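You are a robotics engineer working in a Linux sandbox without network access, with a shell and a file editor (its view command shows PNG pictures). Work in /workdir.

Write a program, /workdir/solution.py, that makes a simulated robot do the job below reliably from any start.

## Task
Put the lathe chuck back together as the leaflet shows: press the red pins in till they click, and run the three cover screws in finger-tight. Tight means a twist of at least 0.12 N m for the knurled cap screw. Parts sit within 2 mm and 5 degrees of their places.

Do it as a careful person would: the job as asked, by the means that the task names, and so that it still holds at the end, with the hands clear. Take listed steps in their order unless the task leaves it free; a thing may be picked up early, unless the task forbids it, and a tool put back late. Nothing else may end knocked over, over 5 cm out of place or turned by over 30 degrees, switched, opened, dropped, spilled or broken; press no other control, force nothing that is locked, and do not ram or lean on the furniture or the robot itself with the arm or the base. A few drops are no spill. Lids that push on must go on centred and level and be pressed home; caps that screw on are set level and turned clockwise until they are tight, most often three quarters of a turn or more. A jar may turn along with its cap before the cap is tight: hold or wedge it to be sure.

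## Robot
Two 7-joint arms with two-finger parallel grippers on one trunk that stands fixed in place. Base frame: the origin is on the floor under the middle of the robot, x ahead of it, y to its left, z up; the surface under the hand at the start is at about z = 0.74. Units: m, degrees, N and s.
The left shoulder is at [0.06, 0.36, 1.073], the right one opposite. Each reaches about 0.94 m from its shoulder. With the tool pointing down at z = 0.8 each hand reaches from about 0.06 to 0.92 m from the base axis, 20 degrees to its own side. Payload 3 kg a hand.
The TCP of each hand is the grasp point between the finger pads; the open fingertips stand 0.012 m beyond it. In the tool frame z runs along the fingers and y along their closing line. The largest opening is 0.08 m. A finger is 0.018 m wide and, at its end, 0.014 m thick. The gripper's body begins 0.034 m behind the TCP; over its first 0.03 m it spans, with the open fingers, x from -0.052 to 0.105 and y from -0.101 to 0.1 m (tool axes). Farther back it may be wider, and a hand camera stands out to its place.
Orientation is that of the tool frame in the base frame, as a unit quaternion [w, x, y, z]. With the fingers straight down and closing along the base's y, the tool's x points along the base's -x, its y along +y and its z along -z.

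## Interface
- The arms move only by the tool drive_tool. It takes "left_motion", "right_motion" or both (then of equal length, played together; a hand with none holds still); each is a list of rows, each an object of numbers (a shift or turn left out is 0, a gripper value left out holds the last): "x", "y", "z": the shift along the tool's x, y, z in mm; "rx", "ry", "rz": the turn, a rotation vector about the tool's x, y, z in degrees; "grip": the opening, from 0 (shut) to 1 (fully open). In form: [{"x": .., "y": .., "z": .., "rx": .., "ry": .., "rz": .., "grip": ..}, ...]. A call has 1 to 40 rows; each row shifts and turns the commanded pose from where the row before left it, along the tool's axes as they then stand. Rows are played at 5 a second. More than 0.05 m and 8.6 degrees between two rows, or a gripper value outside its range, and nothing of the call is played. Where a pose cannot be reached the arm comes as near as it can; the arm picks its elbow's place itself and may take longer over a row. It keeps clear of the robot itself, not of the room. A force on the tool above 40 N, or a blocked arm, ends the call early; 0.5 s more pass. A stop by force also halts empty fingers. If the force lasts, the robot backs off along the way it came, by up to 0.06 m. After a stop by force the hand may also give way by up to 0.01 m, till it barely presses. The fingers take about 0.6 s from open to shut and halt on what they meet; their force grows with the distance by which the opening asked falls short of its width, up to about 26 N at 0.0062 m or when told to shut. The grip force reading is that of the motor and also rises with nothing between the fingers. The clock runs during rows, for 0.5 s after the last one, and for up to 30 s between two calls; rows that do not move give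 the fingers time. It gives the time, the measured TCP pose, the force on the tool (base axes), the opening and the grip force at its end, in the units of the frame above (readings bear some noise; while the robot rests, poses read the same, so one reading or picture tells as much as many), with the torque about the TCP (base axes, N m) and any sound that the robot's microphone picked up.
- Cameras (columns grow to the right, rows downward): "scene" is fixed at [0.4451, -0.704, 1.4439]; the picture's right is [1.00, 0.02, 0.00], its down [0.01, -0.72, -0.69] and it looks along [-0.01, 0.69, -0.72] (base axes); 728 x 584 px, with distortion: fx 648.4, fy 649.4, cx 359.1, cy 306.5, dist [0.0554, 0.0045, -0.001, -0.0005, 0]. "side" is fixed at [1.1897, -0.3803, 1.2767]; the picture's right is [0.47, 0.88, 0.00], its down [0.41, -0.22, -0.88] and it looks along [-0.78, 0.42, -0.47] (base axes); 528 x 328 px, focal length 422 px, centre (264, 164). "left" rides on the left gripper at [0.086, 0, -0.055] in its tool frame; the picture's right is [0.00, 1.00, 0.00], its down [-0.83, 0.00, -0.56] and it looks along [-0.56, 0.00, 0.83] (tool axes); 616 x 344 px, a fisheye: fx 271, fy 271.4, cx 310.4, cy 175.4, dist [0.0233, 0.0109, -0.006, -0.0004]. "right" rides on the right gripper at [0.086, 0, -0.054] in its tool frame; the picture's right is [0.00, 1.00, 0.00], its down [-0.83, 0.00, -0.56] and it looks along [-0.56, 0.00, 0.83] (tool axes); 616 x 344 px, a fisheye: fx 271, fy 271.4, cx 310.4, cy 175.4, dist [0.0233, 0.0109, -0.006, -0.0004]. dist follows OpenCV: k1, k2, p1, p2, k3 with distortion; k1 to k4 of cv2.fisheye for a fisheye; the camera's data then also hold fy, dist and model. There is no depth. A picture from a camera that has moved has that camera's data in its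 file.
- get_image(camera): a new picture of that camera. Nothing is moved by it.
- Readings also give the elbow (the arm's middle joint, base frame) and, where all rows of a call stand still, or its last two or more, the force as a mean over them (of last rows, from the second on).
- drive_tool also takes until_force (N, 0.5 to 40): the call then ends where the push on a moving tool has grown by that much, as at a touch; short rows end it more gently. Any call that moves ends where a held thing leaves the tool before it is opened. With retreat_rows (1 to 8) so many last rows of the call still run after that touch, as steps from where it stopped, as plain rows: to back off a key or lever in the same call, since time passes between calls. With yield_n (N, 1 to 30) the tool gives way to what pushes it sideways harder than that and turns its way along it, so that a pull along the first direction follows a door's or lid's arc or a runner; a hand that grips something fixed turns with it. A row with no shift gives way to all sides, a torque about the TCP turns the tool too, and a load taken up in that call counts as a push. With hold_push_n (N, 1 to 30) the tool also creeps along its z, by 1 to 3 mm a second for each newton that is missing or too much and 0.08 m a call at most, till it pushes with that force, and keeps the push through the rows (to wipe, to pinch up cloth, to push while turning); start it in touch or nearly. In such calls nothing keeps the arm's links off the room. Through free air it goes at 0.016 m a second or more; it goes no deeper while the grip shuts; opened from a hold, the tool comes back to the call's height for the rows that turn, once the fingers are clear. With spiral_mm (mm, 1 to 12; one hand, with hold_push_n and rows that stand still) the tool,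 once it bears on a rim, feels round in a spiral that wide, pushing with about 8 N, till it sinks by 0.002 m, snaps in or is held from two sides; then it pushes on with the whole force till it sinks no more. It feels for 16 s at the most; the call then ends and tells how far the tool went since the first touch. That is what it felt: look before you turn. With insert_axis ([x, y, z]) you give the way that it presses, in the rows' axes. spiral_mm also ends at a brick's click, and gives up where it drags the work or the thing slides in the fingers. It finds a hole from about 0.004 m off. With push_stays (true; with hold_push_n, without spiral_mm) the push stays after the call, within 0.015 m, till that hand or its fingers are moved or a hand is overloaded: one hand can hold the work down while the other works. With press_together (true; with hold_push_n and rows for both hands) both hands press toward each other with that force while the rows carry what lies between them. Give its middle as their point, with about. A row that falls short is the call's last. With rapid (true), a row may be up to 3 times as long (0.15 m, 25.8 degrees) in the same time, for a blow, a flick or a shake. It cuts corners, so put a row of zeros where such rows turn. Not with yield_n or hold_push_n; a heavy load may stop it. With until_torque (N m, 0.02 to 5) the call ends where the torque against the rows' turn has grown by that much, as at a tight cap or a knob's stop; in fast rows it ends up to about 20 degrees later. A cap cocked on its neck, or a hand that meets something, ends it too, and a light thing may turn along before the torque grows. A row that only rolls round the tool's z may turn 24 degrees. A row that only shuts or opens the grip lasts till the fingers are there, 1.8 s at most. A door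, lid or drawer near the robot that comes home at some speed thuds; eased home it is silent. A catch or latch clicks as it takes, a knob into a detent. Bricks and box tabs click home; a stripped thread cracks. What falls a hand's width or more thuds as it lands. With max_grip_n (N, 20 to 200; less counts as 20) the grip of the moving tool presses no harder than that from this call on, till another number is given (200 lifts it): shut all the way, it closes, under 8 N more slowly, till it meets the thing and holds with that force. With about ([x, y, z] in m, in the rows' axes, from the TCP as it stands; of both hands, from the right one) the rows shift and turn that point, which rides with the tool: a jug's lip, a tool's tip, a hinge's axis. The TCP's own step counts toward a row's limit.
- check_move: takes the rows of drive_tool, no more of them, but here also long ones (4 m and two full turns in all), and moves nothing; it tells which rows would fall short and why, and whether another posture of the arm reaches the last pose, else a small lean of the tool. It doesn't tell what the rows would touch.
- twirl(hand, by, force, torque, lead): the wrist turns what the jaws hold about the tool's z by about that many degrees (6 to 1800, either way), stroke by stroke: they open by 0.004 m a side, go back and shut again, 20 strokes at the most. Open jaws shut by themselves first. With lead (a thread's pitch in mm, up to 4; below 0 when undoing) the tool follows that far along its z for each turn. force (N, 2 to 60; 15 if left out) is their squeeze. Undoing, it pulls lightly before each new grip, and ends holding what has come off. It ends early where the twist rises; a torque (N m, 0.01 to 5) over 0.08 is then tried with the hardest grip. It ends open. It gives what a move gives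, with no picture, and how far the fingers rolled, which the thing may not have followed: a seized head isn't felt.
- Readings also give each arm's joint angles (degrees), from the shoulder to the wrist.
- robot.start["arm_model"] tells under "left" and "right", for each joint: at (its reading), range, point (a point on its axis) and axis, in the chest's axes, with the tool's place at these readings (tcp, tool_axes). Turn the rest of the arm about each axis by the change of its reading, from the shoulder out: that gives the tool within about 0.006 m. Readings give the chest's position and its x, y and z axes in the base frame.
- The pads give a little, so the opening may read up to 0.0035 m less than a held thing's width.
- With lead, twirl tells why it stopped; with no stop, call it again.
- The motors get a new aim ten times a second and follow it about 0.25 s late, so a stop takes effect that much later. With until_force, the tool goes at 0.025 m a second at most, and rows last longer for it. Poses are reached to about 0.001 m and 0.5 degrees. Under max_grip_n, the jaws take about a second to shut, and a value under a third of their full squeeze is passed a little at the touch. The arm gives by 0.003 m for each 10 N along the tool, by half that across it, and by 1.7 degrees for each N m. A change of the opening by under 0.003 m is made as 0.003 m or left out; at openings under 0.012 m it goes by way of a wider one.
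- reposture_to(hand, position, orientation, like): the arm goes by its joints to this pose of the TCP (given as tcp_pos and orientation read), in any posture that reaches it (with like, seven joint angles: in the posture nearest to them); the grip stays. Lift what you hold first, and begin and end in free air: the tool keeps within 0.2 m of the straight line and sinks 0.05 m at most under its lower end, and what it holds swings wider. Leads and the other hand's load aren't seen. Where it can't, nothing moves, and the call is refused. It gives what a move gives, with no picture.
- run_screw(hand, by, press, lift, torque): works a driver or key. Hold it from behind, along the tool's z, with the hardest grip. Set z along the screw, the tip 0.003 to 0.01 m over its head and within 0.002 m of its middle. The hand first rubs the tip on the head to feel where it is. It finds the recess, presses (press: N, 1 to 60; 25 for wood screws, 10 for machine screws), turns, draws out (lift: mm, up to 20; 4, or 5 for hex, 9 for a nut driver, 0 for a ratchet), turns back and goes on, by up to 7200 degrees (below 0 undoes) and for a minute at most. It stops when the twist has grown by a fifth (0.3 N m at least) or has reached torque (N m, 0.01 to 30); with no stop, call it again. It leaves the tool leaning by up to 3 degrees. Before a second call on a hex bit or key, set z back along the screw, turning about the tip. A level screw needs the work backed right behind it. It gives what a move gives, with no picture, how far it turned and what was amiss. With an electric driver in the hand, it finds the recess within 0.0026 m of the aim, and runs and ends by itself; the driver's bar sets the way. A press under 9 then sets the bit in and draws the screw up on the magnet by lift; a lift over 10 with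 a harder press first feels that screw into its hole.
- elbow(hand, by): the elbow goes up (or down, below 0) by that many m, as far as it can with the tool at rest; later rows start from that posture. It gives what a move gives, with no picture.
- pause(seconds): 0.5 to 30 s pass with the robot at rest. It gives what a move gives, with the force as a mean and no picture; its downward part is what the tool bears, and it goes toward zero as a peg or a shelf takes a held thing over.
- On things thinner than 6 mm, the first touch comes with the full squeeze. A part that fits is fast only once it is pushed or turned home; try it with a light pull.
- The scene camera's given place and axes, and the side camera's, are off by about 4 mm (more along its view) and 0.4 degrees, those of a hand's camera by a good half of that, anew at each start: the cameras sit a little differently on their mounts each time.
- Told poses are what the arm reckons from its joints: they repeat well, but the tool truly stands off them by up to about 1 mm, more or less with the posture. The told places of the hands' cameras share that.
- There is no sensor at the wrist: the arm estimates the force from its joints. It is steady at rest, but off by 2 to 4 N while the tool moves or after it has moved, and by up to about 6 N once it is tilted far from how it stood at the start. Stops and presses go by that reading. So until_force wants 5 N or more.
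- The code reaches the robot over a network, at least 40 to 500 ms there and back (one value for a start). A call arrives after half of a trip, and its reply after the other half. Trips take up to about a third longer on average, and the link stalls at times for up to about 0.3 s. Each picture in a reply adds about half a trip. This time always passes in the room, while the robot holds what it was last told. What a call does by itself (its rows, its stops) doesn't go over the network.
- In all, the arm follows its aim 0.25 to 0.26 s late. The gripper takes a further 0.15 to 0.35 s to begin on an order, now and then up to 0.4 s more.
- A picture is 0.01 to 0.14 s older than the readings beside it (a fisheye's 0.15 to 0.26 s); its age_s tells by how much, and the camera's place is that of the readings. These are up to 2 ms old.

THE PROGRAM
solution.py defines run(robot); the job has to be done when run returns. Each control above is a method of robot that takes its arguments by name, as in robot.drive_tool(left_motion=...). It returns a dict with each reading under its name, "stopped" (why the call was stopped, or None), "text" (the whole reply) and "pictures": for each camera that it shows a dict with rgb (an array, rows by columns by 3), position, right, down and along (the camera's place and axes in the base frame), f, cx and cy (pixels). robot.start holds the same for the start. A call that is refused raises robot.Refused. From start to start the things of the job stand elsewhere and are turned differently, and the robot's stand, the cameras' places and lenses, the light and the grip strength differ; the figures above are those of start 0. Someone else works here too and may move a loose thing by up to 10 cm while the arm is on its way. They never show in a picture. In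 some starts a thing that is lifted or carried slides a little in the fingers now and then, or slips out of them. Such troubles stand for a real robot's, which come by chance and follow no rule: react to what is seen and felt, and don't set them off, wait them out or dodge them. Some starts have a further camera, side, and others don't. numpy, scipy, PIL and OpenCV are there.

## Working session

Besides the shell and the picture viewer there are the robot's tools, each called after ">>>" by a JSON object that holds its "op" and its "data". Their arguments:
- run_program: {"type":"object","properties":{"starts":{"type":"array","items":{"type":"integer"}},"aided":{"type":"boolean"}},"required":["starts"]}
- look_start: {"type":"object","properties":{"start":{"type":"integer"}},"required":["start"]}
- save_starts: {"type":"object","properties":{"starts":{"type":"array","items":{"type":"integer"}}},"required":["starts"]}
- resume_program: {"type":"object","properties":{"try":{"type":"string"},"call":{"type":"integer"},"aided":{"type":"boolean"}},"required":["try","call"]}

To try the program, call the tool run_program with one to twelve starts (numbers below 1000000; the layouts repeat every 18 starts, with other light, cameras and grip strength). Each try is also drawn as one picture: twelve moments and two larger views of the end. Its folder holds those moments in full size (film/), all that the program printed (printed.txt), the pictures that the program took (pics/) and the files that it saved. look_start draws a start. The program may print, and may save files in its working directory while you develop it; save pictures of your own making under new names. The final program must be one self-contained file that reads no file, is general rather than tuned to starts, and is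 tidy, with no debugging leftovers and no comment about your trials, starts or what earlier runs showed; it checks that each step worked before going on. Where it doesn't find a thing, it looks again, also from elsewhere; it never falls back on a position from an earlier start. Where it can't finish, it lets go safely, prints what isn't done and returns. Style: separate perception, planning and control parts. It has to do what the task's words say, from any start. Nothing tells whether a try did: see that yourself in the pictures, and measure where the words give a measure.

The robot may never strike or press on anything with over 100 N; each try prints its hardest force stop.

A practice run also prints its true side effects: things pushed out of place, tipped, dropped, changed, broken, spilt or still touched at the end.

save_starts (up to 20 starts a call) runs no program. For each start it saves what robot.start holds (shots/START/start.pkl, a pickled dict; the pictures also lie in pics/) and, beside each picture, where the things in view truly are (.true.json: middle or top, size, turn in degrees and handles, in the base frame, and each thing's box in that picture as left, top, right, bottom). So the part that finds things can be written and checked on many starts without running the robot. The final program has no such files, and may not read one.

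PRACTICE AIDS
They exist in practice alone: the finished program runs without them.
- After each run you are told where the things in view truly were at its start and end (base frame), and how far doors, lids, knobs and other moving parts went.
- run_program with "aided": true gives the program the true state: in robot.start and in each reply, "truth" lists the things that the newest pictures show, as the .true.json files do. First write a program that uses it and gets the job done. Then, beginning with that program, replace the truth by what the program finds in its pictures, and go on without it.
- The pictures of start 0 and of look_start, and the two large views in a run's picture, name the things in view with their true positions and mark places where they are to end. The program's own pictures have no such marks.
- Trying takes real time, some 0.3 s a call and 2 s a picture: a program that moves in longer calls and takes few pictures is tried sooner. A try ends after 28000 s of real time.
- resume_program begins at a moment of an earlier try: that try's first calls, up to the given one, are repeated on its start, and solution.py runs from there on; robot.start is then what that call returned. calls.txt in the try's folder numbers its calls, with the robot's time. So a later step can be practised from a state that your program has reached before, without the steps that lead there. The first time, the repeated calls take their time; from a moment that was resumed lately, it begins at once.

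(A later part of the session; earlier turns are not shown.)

```bash
cd /workdir && cat src/d_scene.py src/e_close.py
```

```text
# ======================================================================================================
# Perception: what stands where on the table
# ======================================================================================================

class Part:
    """A part of the job, where it was last seen, and whether it has been put in its place."""

    def __init__(self, shape, pose, fitted=False):
        self.shape, self.pose, self.fitted = shape, pose, fitted

    @property
    def centre(self):
        return apply(self.pose, self.shape.middle * Z)


class Scene:
    """The chuck (from the middle of its rim), the parts block, the leaflet and the parts."""

    def __init__(self):
        self.chuck = self.block = self.leaflet = self.free_table = None
        self.parts = []
        self.dismissed = []  # (shape, place) where a close look found no such part
        self.troubles = []  # places where fetching a part went wrong

    def loose(self, shape):
        return [part for part in self.parts if part.shape is shape and not part.fitted]

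    def easiest(self, shape):
        """The loose part of this kind that has given the least trouble and lies nearest to the chuck."""
        return min(self.loose(shape), default=None, key=lambda part: (
            sum(level_distance(part.centre, spot) < 20 for spot in self.troubles),
            level_distance(part.centre, place(self.chuck))))

    def support(self, points):
        """The height of the table, chuck or block under the points."""
        height = np.full(np.shape(points)[:-1], TABLE)
        if self.chuck is not None:
            discs = [part for part in self.parts if part.fitted and isinstance(part.shape, Disc)]
            for part in [Part(CHUCK, self.chuck)] + discs:
                height = np.maximum(height, part.pose[2, 3] + part.shape.top_at(level_distance(points, place(part.pose))))
        if self.block is not None:
            local = apply(inverse(self.block), points)
            over = (np.abs(local[..., :2]) < np.array(BLOCK_SIZE) / 2).all(-1)
            height = np.where(over, TABLE + np.where(local[..., 0] > 0, BLOCK_STEPS[1], BLOCK_STEPS[0]), height)
        return height

    def clearance(self, points, ignore=()):
        """The distance from each point to the nearest thing that stands on the table, up to about 60 mm.
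        Until the table has been seen, the leaflet may stand anywhere on its far side."""
        flat = points.reshape(-1, 3)
        room = np.minimum(1000.0 - flat[:, 0] + np.maximum(flat[:, 2] - 1150, 0), 200)
        if self.chuck is None:
            room = np.minimum(room, np.maximum(flat[:, 2] - TABLE - LEAFLET_SIZE[2], 450 - flat[:, 0]))
        for pose, extent, distance in self.obstacles(ignore):
            near = np.flatnonzero((flat[:, 2] < pose[2, 3] + extent + 60)
                                  & (np.abs(flat[:, :2] - place(pose)[:2]) < extent + 60).all(1))
            if len(near):
                room[near] = np.minimum(room[near], distance(apply(inverse(pose), flat[near])))
        return room.reshape(points.shape[:-1])

    def obstacles(self, ignore):
        if self.chuck is not None:
            yield self.chuck, PLATE_RADIUS, chuck_distance
        if self.block is not None:
            yield self.block, BLOCK_SIZE[1], block_distance
        if self.leaflet is not None:
            yield self.leaflet, LEAFLET_SIZE[2], leaflet_distance
        for part in self.parts:
            if part not in ignore:
                yield part.pose, max(part.shape.radius, part.shape.tip), part.shape.distance


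def chuck_distance(points):
    clamps = [box_distance(apply(turn(Z, -angle), points), (RIM_RADIUS, -8, PLATE_TOP), (97, 8, PLATE_TOP + 12))
              for angle in SCREW_ANGLES]
    return np.min(clamps + [tube_distance(points, -RIM_HEIGHT, PLATE_TOP, PLATE_RADIUS),
                            tube_distance(points, PLATE_TOP, CAVITY_FLOOR, RIM_RADIUS),
                            tube_distance(points, PLATE_TOP, 0, RIM_RADIUS, CAVITY_RADIUS),
                            tube_distance(points, PLATE_TOP, -4, 19)], 0)


def block_distance(points):
    x, y = np.array(BLOCK_SIZE) / 2
    rails = [box_distance(points, (-69, side - 11, 0), (-38, side + 11, RAIL_HEIGHT)) for side in CRADLE_PLACES]
    return np.min(rails + [box_distance(points, (-x, -y, 0), (x, y, BLOCK_STEPS[0])),
                           box_distance(points, (0, -y, 0), (x, y, BLOCK_STEPS[1]))], 0)


def leaflet_distance(points):
    half, height = LEAFLET_SIZE[0] / 2, LEAFLET_SIZE[2]
    off_face = ((np.abs(points[:, 0]) - half) * height + points[:, 2] * half) / np.hypot(half, height)
    return np.max([off_face, np.abs(points[:, 1]) - LEAFLET_SIZE[1] / 2, points[:, 2] - height], 0) - 2


def hull_mask(view, points):
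    mask = np.zeros(view.rgb.shape[:2], np.uint8)
    cv2.fillConvexPoly(mask, cv2.convexHull(view.project(points).round().astype(np.int32)), 1)
    return mask


def hidden_mask(view, scene):
    """Where the fingers, the leaflet and the chuck's body hide the table in a picture."""
    rows, columns = np.indices(view.rgb.shape[:2])
    tip = view.project(apply(view.tool, vector(PAD_HALF, view.opening / 2 - 6, FINGERTIP + 4)))
    mask = ((rows > tip[1]) & (np.abs(columns - view.centre[0]) > tip[0] - view.centre[0])).astype(np.uint8)
    if scene.chuck is not None:
        rim = (RIM_RADIUS + 3) * heading(np.arange(0, 360, 10))
        mask |= hull_mask(view, apply(scene.chuck, np.vstack([rim + 2 * Z, rim + (PLATE_TOP + 12) * Z])))
    if scene.leaflet is not None:
        depth, width, height = LEAFLET_SIZE
        up, side = combinations(np.linspace(0, 1, 8), (-1, 1))
        for along in np.linspace(-width / 2 + 17, width / 2 - 17, 11):
            mask |= hull_mask(view, apply(scene.leaflet, np.vstack(
                [vector(side * (depth / 2 * (1 - up) + 5), along + end, up * (height + 6)) for end in (-23, 23)])))
    return mask


class Chart:
    """The views laid together as seen from straight above, and how far each cell looks like each kind of surface."""
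    CELL = 2.5
    GRID = vector(*np.meshgrid(np.arange(150, 1000, CELL), np.arange(-720, 720, CELL), indexing="ij"))

    def __init__(self, views, scene, height):
        self.points = self.GRID + vector(z=height)
        total, weights = 0, 1e-6
        for view in views:
            pixels, sight = view.project(self.points), place(view.pose) - self.points
            seen = view.in_picture(pixels) & (view.sample(pixels, hidden_mask(view, scene) * np.float32(1)) == 0)
            tone = tone_of(view.rgb)
            around = cv2.medianBlur(np.clip(45 * tone[..., 2], 0, 255).astype(np.uint8), 41) / np.float32(45)
            layers = view.sample(pixels, np.dstack([tone, tone[..., 2] - around]))
            layers[..., :3] -= self.table_tone(layers[seen][:, :3])
            weight = seen * (400 * sight[..., 2] / (sight ** 2).sum(-1)) ** 4
            total, weights = total + layers * weight[..., None], weights + weight
        red, blue, light, contrast = np.moveaxis(total / weights[..., None], -1, 0)
        warm = ramp(red - blue, 0.10, 0.22)
        self.table = (weights > 1e-3) * (1 - warm) * ramp(-red - blue, 0.42, 0.22) * ramp(light, -0.9, -0.5)
        on_table = self.table_top()
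        red, blue, contrast, warm = red * on_table, blue * on_table, contrast * on_table, warm * on_table
        self.red = ramp(red + blue, 0.2, 0.6)
        self.green = ramp(-red - blue, 0.22, 0.42)
        self.orange = ramp(np.minimum(red, -blue), 0.22, 0.36)
        self.beige = ramp(-blue, 0.21, 0.27) * ramp(red, 0.08, 0.16) * (1 - self.orange)
        self.grey = warm * ramp(-blue, 0.29, 0.23) * (1 - self.red)
        self.pale, self.dusky = self.grey * ramp(light, -0.6, -0.2), self.grey * ramp(light, 0.1, -0.25)
        self.dark = ramp(contrast, -0.15, -0.65) * (1 - self.red) * (1 - self.green) * (1 - self.orange)
        self.table *= on_table * (1 - self.dark)

    def table_top(self):
        """The cells within the table's outline."""
        solid = cv2.morphologyEx((self.table > 0.5).astype(np.uint8), cv2.MORPH_OPEN, np.ones((15, 15), np.uint8))
        if solid.any():
            cv2.fillConvexPoly(solid, cv2.convexHull(cv2.findNonZero(solid)), 1)
        return solid

    @staticmethod
    def table_tone(tones):
        """The table is the large, bright, blue surface."""
        tones = tones[tones[:, 2] > np.percentile(tones[:, 2], 90) - 0.9]
        blueness = tones[:, 1] - tones[:, 0]
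        return np.median(tones[blueness > np.percentile(blueness, 92) - 0.14], 0)

    def mean(self, layer, region, extent, yaw=0.0):
        """The mean of a layer over a region, given as a test of (x, y), laid on every cell in turn."""
        steps = np.arange(-int(extent / self.CELL), int(extent / self.CELL) + 1) * self.CELL
        local = apply(turn(Z, -yaw), vector(*np.meshgrid(steps, steps, indexing="ij")))
        kernel = region(local[..., 0], local[..., 1]).astype(np.float32)
        return cv2.filter2D(layer.astype(np.float32), -1, kernel / kernel.sum(), borderType=cv2.BORDER_CONSTANT)

    def ring_mean(self, layer, inner, outer):
        return self.mean(layer, lambda x, y: (np.hypot(x, y) >= inner) & (np.hypot(x, y) <= outer), outer)

    def box_mean(self, layer, x_range, half_width, yaw):
        return self.mean(layer, lambda x, y: (x >= x_range[0]) & (x <= x_range[1]) & (np.abs(y) <= half_width),
                         np.hypot(np.abs(x_range).max(), half_width), yaw)

    def peaks(self, score_at, least, count, apart, yaws=(0.0,)):
        """The best places by a score that may depend on the yaw, as poses on the chart's surface."""
        scores = np.array([score_at(yaw) for yaw in yaws[:len(yaws) if count > 0 else 1]])
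        best, found = scores.max(0), []
        while len(found) < count and best.max() > least:
            cell = np.unravel_index(best.argmax(), best.shape)
            found.append(upright(self.points[cell], yaws[scores[:, cell[0], cell[1]].argmax()]))
            best[level_distance(self.points, self.points[cell]) < apart] = 0
        return found


ON_TABLE = (8, 8, 0.5, 0.01, 0.01, 5)


def likeliest(shape, views, guesses, known, reach):
    """The best of some guesses at a thing on the table, or where it was known to be if none of them fits."""
    guesses = list(guesses) + ([] if known is None else [known])
    fit = best_fit(shape, views, guesses, ON_TABLE, reach) if guesses else None
    return fit.pose if fit and fit.score > shape.least_score else known


def find_leaflet(views, chart, known):
    front, half = -LEAFLET_SIZE[0] / 2, LEAFLET_SIZE[1] / 2

    def score(yaw):
        foot = chart.box_mean(chart.pale, (front, front + 40), half, yaw)
        return 2 * foot - chart.box_mean(chart.pale, (front - 30, front + 40), half + 30, yaw) - 0.5
    guesses = [peak @ shift(y=along) for peak in chart.peaks(score, 0.25, 2, 80, np.arange(-40, 41, 4))
               for along in range(-60, 61, 20)]
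    return likeliest(LEAFLET, views, guesses, known, 8)


def find_block(views, chart, known):
    x, y = np.array(BLOCK_SIZE) / 2
    peaks = chart.peaks(lambda yaw: chart.box_mean(chart.beige, (-x, x), y, yaw), 0.45, 1, 1, range(0, 180, 6))
    guesses = [raised(peak, TABLE - peak[2, 3]) @ turn(Z, yaw) for peak in peaks for yaw in (0, 180, -4, 176, 4, 184)]
    return likeliest(BLOCK, views, guesses, known, 5)


def find_chuck(views, scene):
    chart = Chart(views, scene, TABLE + RIM_HEIGHT)
    score = chart.ring_mean(chart.pale, 50, RIM_RADIUS) - chart.ring_mean(chart.pale, 105, 135)
    guesses = [peak @ shift(*nudge) @ turn(Z, yaw) for peak in chart.peaks(lambda _: score, 0.25, 2, 100)
               for nudge in ((0, 0), (12, 0), (-12, 0), (0, 12), (0, -12)) for yaw in (0, 30)]
    if not guesses:
        return None
    centred = best_fit(CHUCK, views, guesses, (10, 10, 1, 0.01, 0.01, 5), reach=7)
    fit = best_fit(CHUCK, views, centred.pose @ turn(Z, np.arange(0, 120, 5)), (2, 2, 1, 0.01, 0.01, 3), reach=2.5)
    return fit.pose if fit.score > 0.17 else None


def cradles(block):
    """The poses in which the block's three cradles hold a pinion."""
    return block @ lying(vector(-66.3, CRADLE_PLACES, CRADLE_HEIGHT), 0)


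def find_discs(views, chart, wanted):
    def band(layer, inner, outer):
        return chart.ring_mean(layer, inner, outer) - chart.ring_mean(layer, outer + 7, outer + 16)

    shining = np.maximum(chart.orange, chart.beige)
    scores = {GEAR: lambda: band(np.maximum(chart.dusky, 0.6 * chart.grey), 24, 47),
              RING: lambda: np.maximum(band(chart.orange, 20, 26), band(shining, 20, 26) - chart.ring_mean(shining, 0, 14)),
              COVER: lambda: chart.ring_mean(chart.green, 18, 50)}
    for shape in wanted:
        yaws = np.arange(0, 120, 12) if shape is COVER else [0]
        guesses = [raised(peak, -7) @ turn(Z, yaw)
                   for peak in chart.peaks(lambda _: scores[shape](), 0.2, 3, 60) for yaw in yaws]
        fit = best_fit(shape, views, guesses, (6, 6, 3, 3, 3, 6)) if guesses else None
        if fit and fit.score > shape.least_score:
            yield Part(shape, fit.pose)


def find_rods(chart, scene, wanted):
    """The likeliest places of the pinions, pins and screws. A close look has to tell how each one lies."""
    def away_from(parts, gap):
        return np.min([np.ones(chart.points.shape[:2])] + [
            part.shape.distance(apply(inverse(part.pose), chart.points)) > gap for part in parts], 0)

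    def guesses(shape, score_at, least, apart, yaws=(0.0,)):
        doubt = 0.6 ** sum(level_distance(chart.points, spot) < 12 for kind, spot in scene.dismissed if kind is shape)
        count = wanted.get(shape, 0) - sum(part.shape is shape for part in found)
        return [Part(shape, lying(place(peak), yaw_of(peak)) @ shift(z=-shape.middle))
                for peak in chart.peaks(lambda yaw: doubt * clear * score_at(yaw), least, count, apart, yaws)]

    plain = chuck_distance(apply(inverse(scene.chuck), chart.points)) > 3
    steel, found = np.maximum(chart.grey, chart.dark), []
    if scene.block is not None:
        cradled = [Part(PINION, pose) for pose in cradles(scene.block)]
        found += [part for part in cradled if steel[away_from([part], -1) == 0].mean() > 0.55]
        plain = plain * away_from(cradled, 9)
        off_outline = np.abs((np.abs(apply(inverse(scene.block), chart.points)[..., :2]) - np.array(BLOCK_SIZE) / 2).max(-1))
        steel = np.where(off_outline < 9, chart.dark, steel)
        for hole in apply(scene.block, BLOCK_HOLES):
            plain = plain * (level_distance(chart.points, hole) > 7)
    bare = np.maximum(chart.table, scene.support(chart.points) > TABLE)
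    clear = away_from(scene.parts, 3) * ramp(chart.ring_mean(bare, 14, 45), 0.25, 0.5)
    bar = steel * away_from(found, 9) * (level_distance(chart.points, place(scene.chuck)) > PLATE_RADIUS + 2)
    standing = 0.3 * ramp(chart.ring_mean(bar * plain * (1 - chart.red), 0, 8), 0.2, 0.7)
    found += guesses(PINION, lambda yaw: np.maximum(
        1.3 * chart.box_mean(bar, (-21, 21), 7, yaw) - 0.8 * chart.box_mean(bar, (-32, 32), 20, yaw), standing),
        0.15, 35, range(0, 180, 15))
    dark = chart.dark * plain * away_from(found, 4)
    found += guesses(PIN, lambda _: chart.ring_mean(chart.red, 0, 5), 0.12, 14)
    return found + guesses(SCREW, lambda _: chart.ring_mean(dark, 0, 8) - chart.ring_mean(dark, 18, 26) / 2, 0.15, 18)


def read_scene(scene, views, wanted):
    """Brings the scene up to date from overview pictures. `wanted` tells how many of each part are still loose."""
    known, scene.leaflet = scene.leaflet, None
    scene.leaflet = find_leaflet(views, Chart(views, scene, TABLE), known)
    if scene.chuck is None:
        scene.chuck = find_chuck(views, scene)
    if scene.chuck is None:
        return
    scene.block = find_block(views, Chart(views, scene, TABLE + np.mean(BLOCK_STEPS)), scene.block)
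    chart = Chart(views, scene, scene.support(Chart.GRID) + 7)
    scene.free_table = chart.points[chart.ring_mean(chart.table, 0, 45) > 0.93] * [1, 1, 0] + TABLE * Z
    scene.parts = [part for part in scene.parts if part.fitted]
    scene.parts += find_discs(views, chart, [shape for shape in (GEAR, RING, COVER) if shape in wanted])
    scene.parts += find_rods(chart, scene, wanted)


# ======================================================================================================
# Perception: close looks at single things
# ======================================================================================================

def settled(scene, shape, pose):
    """A fitted pose, laid level if it is nearly so, and not sunk into what is under it."""
    if isinstance(shape, Disc):
        rest = scene.support(place(pose)[None])[0]
        flat = angle_between(axis_of(pose), Z) < 2.5
        return upright(vector(*pose[:2, 3], max(pose[2, 3], rest)), yaw_of(pose)) if flat else pose
    head, rise = apply(pose, shape.head * Z), 90 - angle_between(axis_of(pose), Z)
    rest = scene.support(head[None])[0] + shape.radius
    if scene.block is not None and level_distance(apply(cradles(scene.block), shape.head * Z), head).min() < 6:
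        rest = TABLE + CRADLE_HEIGHT
    if abs(rise) < 9 and head[2] < rest + 3:
        head[2], rise = np.clip(head[2], rest, rest + 0.8), 0
    return lying(head, yaw_of(pose, 2), rise) @ shift(z=-shape.head)


def locate_rod(scene, part, views):
    """Finds the head first, lying or standing, then tries every way in which the rod may point from there."""
    def refined(guesses, reach):
        return best_fit(shape, views, guesses, (4, 4, 4, 15, 15, 0.01), reach, shift(z=shape.head))

    shape, from_head = part.shape, shift(z=-part.shape.head)
    spots = part.centre + np.vstack([np.zeros(3)] + [radius * heading(np.arange(radius * 6, 360 + radius * 6, 60))
                                                     for radius in (5, 10)])
    spots[:, 2] = scene.support(spots)
    spot, yaw = combinations(range(len(spots)), range(0, 360, 36))
    rough = refined(np.concatenate([lying(spots[spot] + shape.radius * Z, yaw + 14 * spot) @ from_head, [part.pose],
                                    lying(spots - shape.back * Z, 0, 90), lying(spots + shape.tip * Z, 0, -90)]), 6)
    yaw, rise = combinations(range(0, 360, 20), (0, 30, -25, 55))
    guesses = lying(apply(rough.pose, shape.head * Z), np.r_[yaw, 0], np.r_[rise, 90]) @ from_head
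    return refined(np.concatenate([guesses, [rough.pose, settled(scene, shape, rough.pose)]]), 3.5)


def locate_disc(part, views):
    nudges = np.vstack([np.zeros(3), 6 * heading(np.arange(0, 360, 60))])
    nudge, yaw = combinations(range(len(nudges)), range(0, 120, 10) if part.shape is COVER else [0])
    return best_fit(part.shape, views, part.pose @ upright(nudges[nudge], yaw), (4, 4, 3, 3, 3, 5), 6)


def fit_part(scene, part, views):
    return locate_disc(part, views) if isinstance(part.shape, Disc) else locate_rod(scene, part, views)


def find_on_chuck(scene, shape, views, expected):
    """A part that was lost over the chuck: in the pose expected, or anywhere on top."""
    def new(fit):
        return all(np.linalg.norm(place(fit.pose) - place(part.pose)) > 15 for part in scene.parts if part.shape is shape)

    x, y, yaw = combinations(range(-105, 106, 7), range(-105, 106, 7), (0, 120, 240))
    spots, yaw = apply(scene.chuck, vector(x, y)), yaw + 7 * x + 3 * y
    if isinstance(shape, Disc):
        guesses = upright(spots, yaw)[np.hypot(x, y) < RIM_RADIUS]
    else:
        spots[:, 2] = scene.support(spots) + shape.radius
        guesses = (lying(spots, yaw) @ shift(z=-shape.head))[np.hypot(x, y) < PLATE_RADIUS + 8]
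    rough = [fit_shape(shape, views, guess, (4, 4, 4, 15, 15, 5), (6, 3, 1.5), shift(z=shape.head)) for guess in guesses]
    likely = sorted(filter(new, rough), key=lambda fit: -fit.evidence)[:6]
    kept = fit_shape(shape, views, expected, np.full(6, 1.5))
    fits = [kept._replace(score=1.3 * kept.score)] + [fit_part(scene, Part(shape, fit.pose), views) for fit in likely]
    best = max(filter(new, fits), key=lambda fit: fit.score, default=None)
    return Part(shape, best.pose) if best and best.score > 1.3 * shape.least_score else None


def is_screw(scene, part, fit, views):
    """Whether what has been fitted as a pinion is better explained by a screw in the same place."""
    rival = locate_rod(scene, Part(SCREW, frame(origin=part.centre)), views)
    return rival.evidence > 1.3 * fit.evidence and level_distance(place(rival.pose), part.centre) < 15


def locate(scene, part, views):
    """Brings a part's pose, and the block's if that is in view, up to date; tells whether the part is there."""
    if scene.block is not None and level_distance(part.centre, place(scene.block)) < BLOCK_SIZE[1]:
        fit = fit_shape(BLOCK, views, scene.block, (3, 3, 0.01, 0.01, 0.01, 1.5))
        if fit.score > BLOCK.least_score:
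            scene.block = fit.pose
    fit = fit_part(scene, part, views)
    if fit.score < part.shape.least_score or (part.shape is PINION and is_screw(scene, part, fit, views)):
        return False
    part.pose = settled(scene, part.shape, fit.pose)
    return True


def still_there(part, view):
    fit = fit_shape(part.shape, [view], part.pose, np.full(6, 1.5), (4, 2, 1.2), shift(z=part.shape.middle))
    moved = np.linalg.norm(apply(fit.pose, part.shape.middle * Z) - part.centre)
    return fit.score > 0.75 * part.shape.least_score and moved < 2.5


def locate_chuck(guess, views, turns):
    return best_fit(CHUCK, views, guess @ turn(Z, turns), (3, 3, 3, 0.01, 0.01, 2), reach=4)


def locate_gripped(shape, view, pose, holder, play, across):
    """A part between the pads of the tool `holder`: within `play` of this pose, unless it has plainly slid out
    (or across, by so much) or drooped."""
    pads = holder @ shift(z=FINGERTIP / 2)
    pivot, lever = inverse(pose) @ pads, apply(inverse(pads) @ pose, shape.middle * Z)[0]
    kept = fit_shape(shape, [view], pose, play, (5, 3, 2, 1.5, 1.2), pivot)
    x, z, droop = combinations(across, (0, 2, 4, 6, 8), np.arange(0, 2 * abs(lever) + 1, 7) * -np.sign(lever))
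    guesses = pads @ shift(x, 0, z) @ turn(Y, droop) @ inverse(pads) @ pose
    spread = np.maximum(play, (0, 0, 1.5, 0, min(abs(lever), 4), 0))
    slid = max((fit_shape(shape, [view], guess, spread, (3, 2, 1.2, 1.2), pivot) for guess in guesses),
               key=lambda fit: fit.evidence)
    return slid if slid.evidence > 1.35 * kept.evidence else kept


def locate_offered(shape, view, pose, holder):
    """The pose of a pin or screw that the other hand holds out."""
    return locate_gripped(shape, view, pose, holder, (0.8, 0.8, 0.8, 2.5, 2.5, 2.5), (-3, 0, 3))


def locate_held(shape, view, held):
    """The pose of a part in the frame of the tool that holds it, and whose camera this is."""
    return locate_gripped(shape, view.from_tool(), held, frame(), (0.5, 0.3, 0.5, 1, 1.5, 1.5), [0])
```

```bash
cd /workdir && cat src/f_planning.py src/g_grasps.py
```

```text
# ======================================================================================================
# Planning: where the hands can be, and how they get there
# ======================================================================================================

class Setback(Exception):
    """A step did not work out; the job looks afresh and tries it again."""


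class NoWay(Setback):
    """A move was not begun, for want of a route or because the robot refused it."""


class Kinematics:
    """An arm's joints, from the model that the robot gives at the start."""
    EASY_POSTURE = np.array([15.0, 15, 10, 130, 0, 45, 0])
    STIFFNESS = np.array([0.3, 0.06, 0.3, 0.06, 0.15, 0.06, 0])
    MARGINS = np.array([(10, -10), (8, -8), (10, -10), (24, -7), (10, -10), (8, -8), (14, -14)])

    def __init__(self, start, side):
        model = start["arm_model"][side]
        chest = frame(np.transpose(start["chest axes"]), 1000 * np.array(start["chest position"]))
        self.inward = -1 if side == "left" else 1
        self.rest, self.limits = np.array(model["at"]), np.array(model["range"], float)
        self.pivots = apply(chest, 1000 * np.array(model["point"]))
        self.axes = unit(np.array(model["axis"]) @ chest[:3, :3].T)
        self.tool = chest @ frame(np.transpose(model["tool_axes"]), 1000 * np.array(model["tcp"]))

    def forward(self, joints):
        """The tool poses, and the joints' pivots and axes, for a stack of postures."""
        carried, pivots, axes = frame() * np.ones((len(joints), 1, 1)), [], []
        for pivot, axis, angle in zip(self.pivots, self.axes, (joints - self.rest).T):
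            pivots.append(apply(carried, pivot))
            axes.append(carried[:, :3, :3] @ axis)
            carried = carried @ frame(origin=pivot) @ turn(axis, angle) @ frame(origin=-pivot)
        return carried @ self.tool, np.stack(pivots, 1), np.stack(axes, 1)

    def solve(self, goals):
        """An easy posture for each goal, and whether it gets there well within the joints' ranges."""
        joints = np.tile(self.EASY_POSTURE, (len(goals), 1))
        (low, high), middle = (self.limits + self.MARGINS).T, self.limits[6].mean()
        joints[:, 6] = self.twist_to(goals, joints)
        for step in range(40):
            tools, pivots, axes = self.forward(joints)
            twist = Rotation.from_matrix(goals[:, :3, :3] @ np.swapaxes(tools[:, :3, :3], 1, 2)).as_rotvec()
            error = np.hstack([place(goals) - place(tools), 300 * twist])
            jacobian = np.radians(np.dstack([np.cross(axes, place(tools)[:, None] - pivots), 300 * axes]))
            ease = (self.EASY_POSTURE - joints) * self.STIFFNESS * (step < 28)
            change = self.joint_step(jacobian, error, ease)
            free = ~(((joints <= low) & (change < 0)) | ((joints >= high) & (change > 0))) | (np.arange(7) == 6)
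            change = self.joint_step(jacobian * free[..., None], error, ease * free)
            joints += change * np.minimum(1, 20 / (np.abs(change).max(1, keepdims=True) + 1e-9))
            joints[:, :6] = np.clip(joints[:, :6], low[:6], high[:6])
            joints[:, 6] = middle + wrap(joints[:, 6] - middle)
        return joints, (np.linalg.norm(error, axis=1) < 1.5) & (joints[:, 6] > low[6]) & (joints[:, 6] < high[6])

    @staticmethod
    def joint_step(jacobian, error, ease):
        """The change of the joints nearest to `ease` that takes the tool's error away."""
        gain = jacobian @ np.linalg.inv(np.swapaxes(jacobian, 1, 2) @ jacobian + 0.03 * np.eye(6))
        return ease + (gain @ (error - (ease[:, None] @ jacobian)[:, 0])[..., None])[..., 0]

    def twist_to(self, goals, joints):
        tools, _, axes = self.forward(joints)
        step = inverse(tools) @ goals
        roll = np.degrees(np.arctan2(step[:, 1, 0] - step[:, 0, 1], step[:, 0, 0] + step[:, 1, 1]))
        return joints[:, 6] + roll * np.sign((axes[:, 6] * axis_of(tools)).sum(1))

    def strain(self, joints):
        roll_left = np.abs(joints[..., 6, None] - self.limits[6]).min(-1)
        return np.abs((joints - self.EASY_POSTURE) * self.STIFFNESS).sum(-1) / 10 + 0.8 * ramp(roll_left, 40, 14)

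    def link_balls(self, joints):
        """The centres of balls of LINK_RADIUS that hold the forearm, which bulges to one side of the wrist."""
        _, pivots, axes = self.forward(joints)
        line = pivots[:, 4:5] + np.linspace(0, 1, 6)[:, None] * (pivots[:, 3:4] - pivots[:, 4:5])
        return np.hstack([line, line[:, :3] + self.inward * vector(62, 58, 40)[:, None] * axes[:, 5:6]])


LINK_RADIUS, WRIST_RADIUS, BASE_RADIUS, GREATEST_STRAIN = 68.0, 47.0, 125.0, 3.0
# The gripper's body, the camera on its strut, and what stands out from the wrist, in the tool's frame.
HAND_BOXES = [((-21, -102, -55), (21, 102, -35)), ((-27, -102, -126), (27, 102, -55)),
              ((-52, -19, -78), (-27, 19, -44)), ((72, -13, -84), (108, 13, -49)), ((27, -6, -98), (72, 6, -69)),
              ((-33, -40, -110), (33, 40, -78)), ((-33, 30, -157), (33, 94, -112))]


def box_points(low, high, spacing):
    counts = 1 + np.ceil(np.subtract(high, low) / spacing).astype(int)
    points = vector(*combinations(*map(np.linspace, low, high, counts)))
    return points[box_distance(points, low, high) > -0.1]


def hand_balls(opening, load=None):
    """Points on the hand, and on the part (shape, pose in the hand) it carries, with the room each is to keep."""
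    fingers = np.vstack([box_points(low, high, 6 if high[2] > 0 else 11) for low, high in finger_boxes(opening)])
    angle, back = combinations(np.arange(0, 360, 30), np.linspace(-110, -260, 5))
    rest = [box_points(low, high, 19 if high[2] > -50 else 36) for low, high in HAND_BOXES]
    points = np.vstack([fingers] + rest + [WRIST_RADIUS * heading(angle) + vector(z=back)])
    room = np.interp(points[:, 2], (-200, -35, -34, PAD_BACK - 1, PAD_BACK), (8, 3, 2, 2, 0.8))
    if load:
        carried = apply(load[1], load[0].skin[::2])
        points, room = np.vstack([points, carried]), np.r_[room, np.zeros(len(carried))]
    return points, room


class Planner:
    def __init__(self, scene, shoulders):
        self.scene, self.shoulders = scene, shoulders

    def room(self, tools, opening, ignore=(), load=None):
        """For each tool pose, the room to spare towards the things on the table, and towards the table."""
        points, keep = hand_balls(opening, load)
        placed = apply(tools, points)
        clearance = np.min([self.scene.clearance(placed, ignore)]
                           + [level_distance(placed, shoulder) - BASE_RADIUS for shoulder in self.shoulders], 0)
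        return (clearance - keep).min(-1), (placed[..., 2] - TABLE - keep).min(-1)

    def link_room(self, arm, joints):
        centres = arm.kinematics.link_balls(joints)
        return np.minimum(self.scene.clearance(centres), centres[..., 2] - TABLE).min(-1) - LINK_RADIUS

    def costs(self, arm, tools, opening, ignore=(), load=None, wish=8.0):
        """What each tool pose costs in tightness and strain (infinite where it cannot be taken), and its posture."""
        cost, joints = np.full(len(tools), np.inf), np.zeros((len(tools), 7))
        room, above = np.hstack([np.zeros((2, 0))] + [self.room(tools[i:i + 200], opening, ignore, load)
                                                      for i in range(0, len(tools), 200)])
        free = (room > 0) & (above > -0.1) & (place(tools)[:, 1] * arm.sign > -270)
        if free.any():
            joints[free], reached = arm.kinematics.solve(tools[free])
            strain = arm.kinematics.strain(joints[free])
            cost[free] = np.where(reached & (strain < GREATEST_STRAIN) & (self.link_room(arm, joints[free]) > 0),
                                  strain + 4 * ramp(room[free], wish, 0) ** 2, np.inf)
        return cost, joints

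    def lifts(self, arm, pose):
        """The pose and those straight above it that the arm can take, as (pose, posture)."""
        poses = raised(pose, np.array([0, 25, 50, 80, 130, 200, 280]))
        poses = poses[poses[:, 2, 3] <= max(pose[2, 3], 1100)]
        joints, reached = arm.kinematics.solve(poses)
        clear = self.room(poses, arm.opening, load=arm.load)[0] > 0
        reached &= clear & (arm.kinematics.strain(joints) < GREATEST_STRAIN)
        count = 1 + int(np.cumprod(reached[1:]).sum())
        return list(zip(poses[:count], joints[:count]))

    def route(self, arm, goal, refused):
        """Stops (pose, posture) that lead to the goal: straight up and down at the ends, by the joints between.
        A stop without a posture is reached in a straight line. No leg is like one of those refused."""
        def usable(leg):
            return all(np.abs(leg - other).max() > 7 for other in refused) and self.leg_room(arm, *leg) > margin

        rises, falls = [(arm.tool, arm.joints)] + self.lifts(arm, arm.tool)[1:], self.lifts(arm, goal)
        ends = sorted(product(rises, falls), key=lambda pair: sum(pose[2, 3] for pose, _ in pair))
        turning = downward(vector(*combinations([430], (150 * arm.sign, 330 * arm.sign), (950, 1070))), 180)
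        detours = [[]] + [[stop] for stop in zip(turning, arm.kinematics.solve(turning)[0])]
        for margin, between in product((15, 6), detours):
            for rise, fall in ends:
                stops = [rise] + between + [fall]
                if all(usable(np.array([a[1], b[1]])) for a, b in zip(stops, stops[1:])):
                    return [(rise[0], None)] + stops[1:] + [(goal, None)]
        raise NoWay("there is no clear way for the %s hand" % arm.side)

    def leg_room(self, arm, start, end):
        joints = start + np.linspace(0, 1, 6 + int(np.abs(end - start).max() / 7))[:, None] * (end - start)
        tools = arm.kinematics.forward(joints)[0]
        room, above = self.room(tools, arm.opening, load=arm.load)
        other, hand = arm.other, apply(tools, hand_balls(arm.opening)[0][::2])
        to_hand = cKDTree(apply(other.tool, hand_balls(other.opening)[0])).query(hand)[0].min()
        to_links = cKDTree(other.kinematics.link_balls(other.joints[None])[0]).query(hand)[0].min() - LINK_RADIUS
        return min(room.min(), above.min() - 15, self.link_room(arm, joints).min(), to_hand - 10, to_links)

    def viewpoint(self, arm, target, earlier, distances, ignore):
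        """A tool pose from which the camera has a clear, close view of the target, unlike the earlier views."""
        yaw, pitch, distance = combinations(np.arange(0, 360, 30), (-22, 0, 18), distances)
        tools = downward(np.zeros(3), yaw, pitch)
        cameras = tools @ arm.mount
        eyes = target - distance[:, None] * axis_of(cameras)
        tools = frame(origin=eyes - place(cameras)) @ tools
        cost, joints = self.costs(arm, raised(tools, -18), FULL_OPENING, wish=15)
        sight = target + np.linspace(0.06, 0.7, 22)[:, None] * (eyes - target)[:, None]
        cost += 6 * ramp(self.scene.clearance(sight, ignore).min(1), 6, 0)
        cost += distance / 40 + np.abs(pitch) / 25 + np.abs(joints - arm.joints).max(1) / 120
        for view in earlier:
            cost += 6 * ramp(angle_between(eyes - target, place(view.pose) - target), 45, 15)
        if not np.isfinite(cost.min()):
            raise Setback("the %s hand finds no place to look from" % arm.side)
        return tools[cost.argmin()]


# ======================================================================================================
# Planning: how parts are taken, passed on and put in their places
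# ======================================================================================================

HOVER, HEAD_GRIP, PINION_GRIP = 45.0, 14.0, 6.0

# Tool poses that close from `opening` on a part `width` wide (None if unknown), and how awkward each one is.
Grips = namedtuple("Grips", "tools width opening cost")
Grasp = namedtuple("Grasp", "arm tool width opening direct")


class Seat:
    """A place in the chuck, at an angle round it, and the part that has been set into it."""

    def __init__(self, shape, angle=0):
        self.shape, self.angle, self.part, self.arm, self.done = shape, angle, None, None, False

    def pose(self, chuck, short=0.0):
        """The part's pose when it is home, or short of that by so much."""
        if isinstance(self.shape, Disc):
            return chuck @ upright((self.shape.seat + short) * Z, self.angle)
        if self.shape is PINION:
            home = lying(PINION_HOME * heading(self.angle) - BORE_DEPTH * Z, self.angle + 180)
        else:
            home = lying(HOLE_CIRCLE * heading(self.angle) + (self.shape is SCREW) * EAR_TOP * Z, self.angle, -90)
        return chuck @ home @ shift(z=-short)

    def fingertips(self, chuck, height, yaw):
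        """The tool's pose with its fingertips this far over where the head of the pin or screw is to end."""
        return downward(place(self.pose(chuck, height)) + (FINGERTIP - self.shape.back) * Z, yaw)

    def holds(self, part, chuck):
        """Whether the part is in this seat, if not yet home."""
        off = inverse(self.pose(chuck)) @ part.pose
        return level_distance(place(off), 0) < 2.5 and angle_between(axis_of(off), Z) < 8 and abs(off[2, 3]) < self.let_go + 3

    @property
    def entry(self):
        """How far short of home the part is lined up with its place."""
        if isinstance(self.shape, Disc):
            return 14 - self.shape.seat
        return self.shape.tip + (RIM_RADIUS - PINION_HOME + 6 if self.shape is PINION else 6)

    @property
    def let_go(self):
        """How far short of home the fingers let go of it."""
        return {PINION: 14.0, PIN: 5.0, SCREW: 6.7}.get(self.shape, 0.0)

    @property
    def release_opening(self):
        return self.shape.width + 7

    @property
    def rolls(self):
        """The turns about its own axis with which the part may go in."""
        return {COVER: PIN_ANGLES, PINION: (0, -7, 7, -13, 13)}.get(self.shape, tuple(range(0, 360, 30)))


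def pinch(point, yaw, pitch):
    """Tool poses whose fingertips reach down to the point and no lower, however they lean."""
    corner = 5 * np.abs(np.sin(np.radians(pitch)))
    return downward(point + vector(z=corner), yaw, pitch) @ shift(x=4 * np.sign(pitch), z=-FINGERTIP)


def astride(shape):
    """The tool's pose, in the frame of a rod that lies flat, with which the rod is taken to be put in: a pinion by
    its outer collar, a pin or screw by its shank with the head left free."""
    above, along = (8.6, PINION_GRIP) if shape is PINION else (FINGERTIP + 1.2 - shape.radius, PAD_HALF + 2)
    return frame(np.stack([Z, Y, -X], 1), vector(above, 0, along))


def direct_grips(part):
    """Grips from which the part can go on to its seat. A disc is taken by its hub."""
    shape = part.shape
    if isinstance(shape, Disc):
        yaw, pitch = combinations(np.arange(0, 360, 15), (0, 15, 30, -15))
        return [Grips(part.pose @ pinch((shape.grip_height - FINGERTIP) * Z, yaw, pitch), shape.width,
                      shape.width + spare, cost + np.abs(pitch) / 8 + (shape is COVER) * np.abs(wrap(yaw, 120)) / 30)
                for spare, cost in ((20, 0), (8, 1.5))]
    if shape is PINION:
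        roll, flip = combinations((0, -7, 7, -13, 13), (0, 180))
        tools = part.pose @ turn(Z, roll) @ shift(np.abs(roll) / 8) @ astride(shape) @ turn(Z, flip)
        return [Grips(tools, shape.width, shape.width + 12, np.abs(roll) / 4)]
    if abs(90 - angle_between(axis_of(part.pose), Z)) > 5:
        return []
    return [Grips((part.pose @ astride(shape))[None], shape.shank, shape.shank + spare, np.array([cost]))
            for spare, cost in ((12, 0), (6, 1))]


def rough_grips(part, turns, width=None, cost=0.0):
    """Grips that can only move a rod to where it lies better, with the hand turned from its axis by these angles."""
    shape = part.shape
    turned, pitch, depth, ahead = combinations(turns, (-22, -11, 0, 6, 12, 18, 25, 34, 45), (6.5, 5, 3.3), (-5, 0, 5))
    bearing = yaw_of(part.pose, 2) + turned
    along = shape.head + (shape.middle - shape.head) * np.abs(heading(turned)[:, 1]) * np.hypot(*axis_of(part.pose)[:2])
    aim, across = apply(part.pose, along[:, None] * Z), heading(bearing + 90)
    reach = ((apply(part.pose, shape.skin) - aim[:, None]) * across[:, None]).sum(-1)
    aim += across * (reach.max(1) + reach.min(1))[:, None] / 2
    tools = pinch(aim - vector(z=depth) + ahead[:, None] * heading(bearing), bearing, pitch)
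    usable = np.abs(((aim - place(tools)) * axis_of(tools, 0)).sum(1)) < 6.5
    cost = cost + np.abs(pitch) / 25 - depth / 3 + np.abs(ahead) / 6 + np.ptp(reach, axis=1) / 4
    return [Grips(tools[usable], width, np.ptp(reach, axis=1).max() + spare, cost[usable] + 8 / spare)
            for spare in (10, 5)]


def grip_choices(part):
    """Kinds of grips, from the best to the last resort, and whether they are direct."""
    yield True, direct_grips(part)
    if isinstance(part.shape, Rod):
        rise = abs(90 - angle_between(axis_of(part.pose), Z))
        square = rough_grips(part, range(0, 360, 30) if rise > 70 else (0, 180, 12, -12, 168, 192), part.shape.width)
        yield False, square + (rough_grips(part, (90, 270)) if rise < 25 and part.shape is not PINION else [])
        yield False, rough_grips(part, [turned for turned in range(0, 360, 15) if turned % 180])


def lowering(load, opening):
    """The tool's pitch, and its height over the table, at which its load rests best there; and how ill it rests."""
    shape, held = load
    pitch = np.arange(-45, 46)
    tools, (points, keep) = downward(np.zeros(3), 0, pitch), hand_balls(opening, load)
    needed = keep - apply(tools, points)[..., 2]
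    height, drop = needed.max(1), needed.max(1) - needed[:, keep == 0].max(1)
    lean = angle_between(axis_of(tools @ held), Z)
    cost = drop + (lean if isinstance(shape, Disc) else np.abs(lean - 89.5)) / 8 + np.abs(pitch) / 60
    return pitch[cost.argmin()], height[cost.argmin()], cost.min()


def approach_costs(planner, arm, tools, opening, ignore=(), height=HOVER):
    """The cost of each tool pose, if it can also be reached straight down from that height."""
    cost = planner.costs(arm, tools, opening, ignore, wish=4)[0]
    for share in (0.35, 1):
        kept = np.flatnonzero(np.isfinite(cost))
        cost[kept] += 0.1 * planner.costs(arm, raised(tools[kept], share * height), opening, ignore)[0]
    return cost


def placing_costs(planner, arm, seat, helds):
    """The cost of putting in a part held in each of these ways, for each roll with which it may go in."""
    def tools(short):
        return (seat.pose(planner.scene.chuck, short) @ turn(Z, seat.rolls) @ inverse(helds)[:, None]).reshape(-1, 4, 4)

    cost = planner.costs(arm, tools(seat.let_go), seat.shape.width, wish=0.5)[0]
    cost += approach_costs(planner, arm, tools(seat.entry), seat.release_opening)
    return (cost / 2 + angle_between(axis_of(tools(0)), -Z) / 10).reshape(len(helds), -1)


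def plan_grasp(planner, arms, part, seat):
    """The best grasp from which the part can go on to its seat, or failing that, one that can move it."""
    for direct, families in grip_choices(part):
        options = []
        for rank, arm in enumerate(arms):
            for grips in families:
                cost = grips.cost + approach_costs(planner, arm, grips.tools, grips.opening, [part]) + 0.7 * rank
                best = [i for i in np.argsort(cost)[:12 if direct else 60] if np.isfinite(cost[i])]
                helds = inverse(grips.tools[best]) @ part.pose
                if not direct:
                    cost[best] += [lowering((part.shape, held), grips.opening)[2] for held in helds]
                elif best and part.shape not in (PIN, SCREW):
                    cost[best] += placing_costs(planner, arm, seat, helds).min(1)
                options += [(cost[i], Grasp(arm, grips.tools[i], grips.width, grips.opening, direct))
                            for i in best if np.isfinite(cost[i])]
        if options:
            return min(options, key=lambda option: option[0])[1]
    raise Setback("no hand can get at the %s" % part.shape.name)


def plan_set_down(planner, arm):
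    """A tool pose that lays the load on a free piece of the table, where it is easy to take again."""
    (shape, held), opening = arm.load, min(arm.opening + 8, FULL_OPENING)
    pitch, height, _ = lowering(arm.load, opening)
    spots, chosen_spots = planner.scene.free_table, []
    remoteness = (level_distance(spots, place(arm.tool)) + 2 * level_distance(spots, vector(540, 250 * arm.sign))
                  + 1e3 * (planner.scene.clearance(spots + 8 * Z) < min(shape.radius + 40, 58))
                  + 4 * np.maximum(200 - level_distance(spots, place(planner.scene.chuck)), 0))
    while len(chosen_spots) < 12 and len(spots):
        chosen_spots.append(spots[remoteness.argmin()])
        remoteness = remoteness + 1e4 * (level_distance(spots, chosen_spots[-1]) < 50)
    rank, yaw = combinations(range(len(chosen_spots)), range(0, 360, 30))
    tools = downward(np.reshape(chosen_spots, (-1, 3))[rank] + (height + 0.2) * Z, yaw, pitch)
    cost = approach_costs(planner, arm, tools, opening) + rank / 3
    if isinstance(shape, Rod):
        rest = lying(place(tools @ held) * [1, 1, 0] + (TABLE + shape.radius) * Z, yaw_of(tools @ held, 2))
        cost += sum(np.minimum(planner.costs(arm, rest @ turn(X, swing) @ astride(shape), 30, wish=20)[0], 8)
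                    for swing in (-20, 0, 20)) / 3
    if not np.isfinite(cost).any():
        raise Setback("there is no free place to lay the %s down" % shape.name)
    return tools[cost.argmin()]


def plan_meeting(planner, holder, towards):
    """The pose in which one hand offers the head of its pin or screw, and the pose, in that part's frame,
    in which the other hand takes it with its fingers crossed to the first one's."""
    scene, taker = planner.scene, holder.other
    x, y, z, yaw, flip = combinations(np.arange(380, 660, 45), holder.sign * np.arange(-90, 231, 40), (850, 890, 950),
                                      (-20, 0, 20), (90, 270))
    spots = vector(x, y, z)
    cost = (level_distance(spots, towards) + level_distance(spots, place(holder.tool)) / 3 + 2 * (z - 850)) / 150
    cost += 6 * ramp(level_distance(spots, place(scene.chuck)), 150, 80) + (scene.support(spots) > TABLE) + np.abs(yaw) / 40
    offers, takes = downward(spots, 90 * holder.sign + yaw, -45), shift(z=-HEAD_GRIP) @ turn(Z, flip)
    for batch in np.array_split(np.argsort(cost), 8):
        taking = offers[batch] @ holder.load[1] @ takes[batch]
        total = cost[batch] + planner.costs(holder, offers[batch], 25, wish=35)[0]
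        total += (planner.costs(taker, taking, 25, wish=35)[0] + planner.costs(taker, taking @ shift(z=-70), 25)[0]) / 2
        if np.isfinite(total).any():
            return offers[batch[total.argmin()]], takes[batch[total.argmin()]]
    raise Setback("the hands find no place to meet")


def plan_stroke(planner, arm, seat):
    """The yaw at which the hand begins each clockwise stroke on a screw, and how far the stroke goes."""
    yaws = -np.arange(0, 360, 12)
    tools = downward(place(seat.pose(planner.scene.chuck)) + (HEAD_GRIP + 2) * Z, yaws)
    cost, joints = planner.costs(arm, tools, seat.release_opening)
    low, high = arm.kinematics.limits[6]
    ease = np.where(np.isfinite(cost), np.minimum(joints[:, 6] - low, high - joints[:, 6]) - 30, -1)
    for length in range(240, 47, -24):
        least = np.min([np.roll(ease, -step) for step in range(length // 12 + 1)], 0)
        if least.max() > 0:
            return yaws[least.argmax()], length
    raise Setback("there is no room to turn the screw")
```

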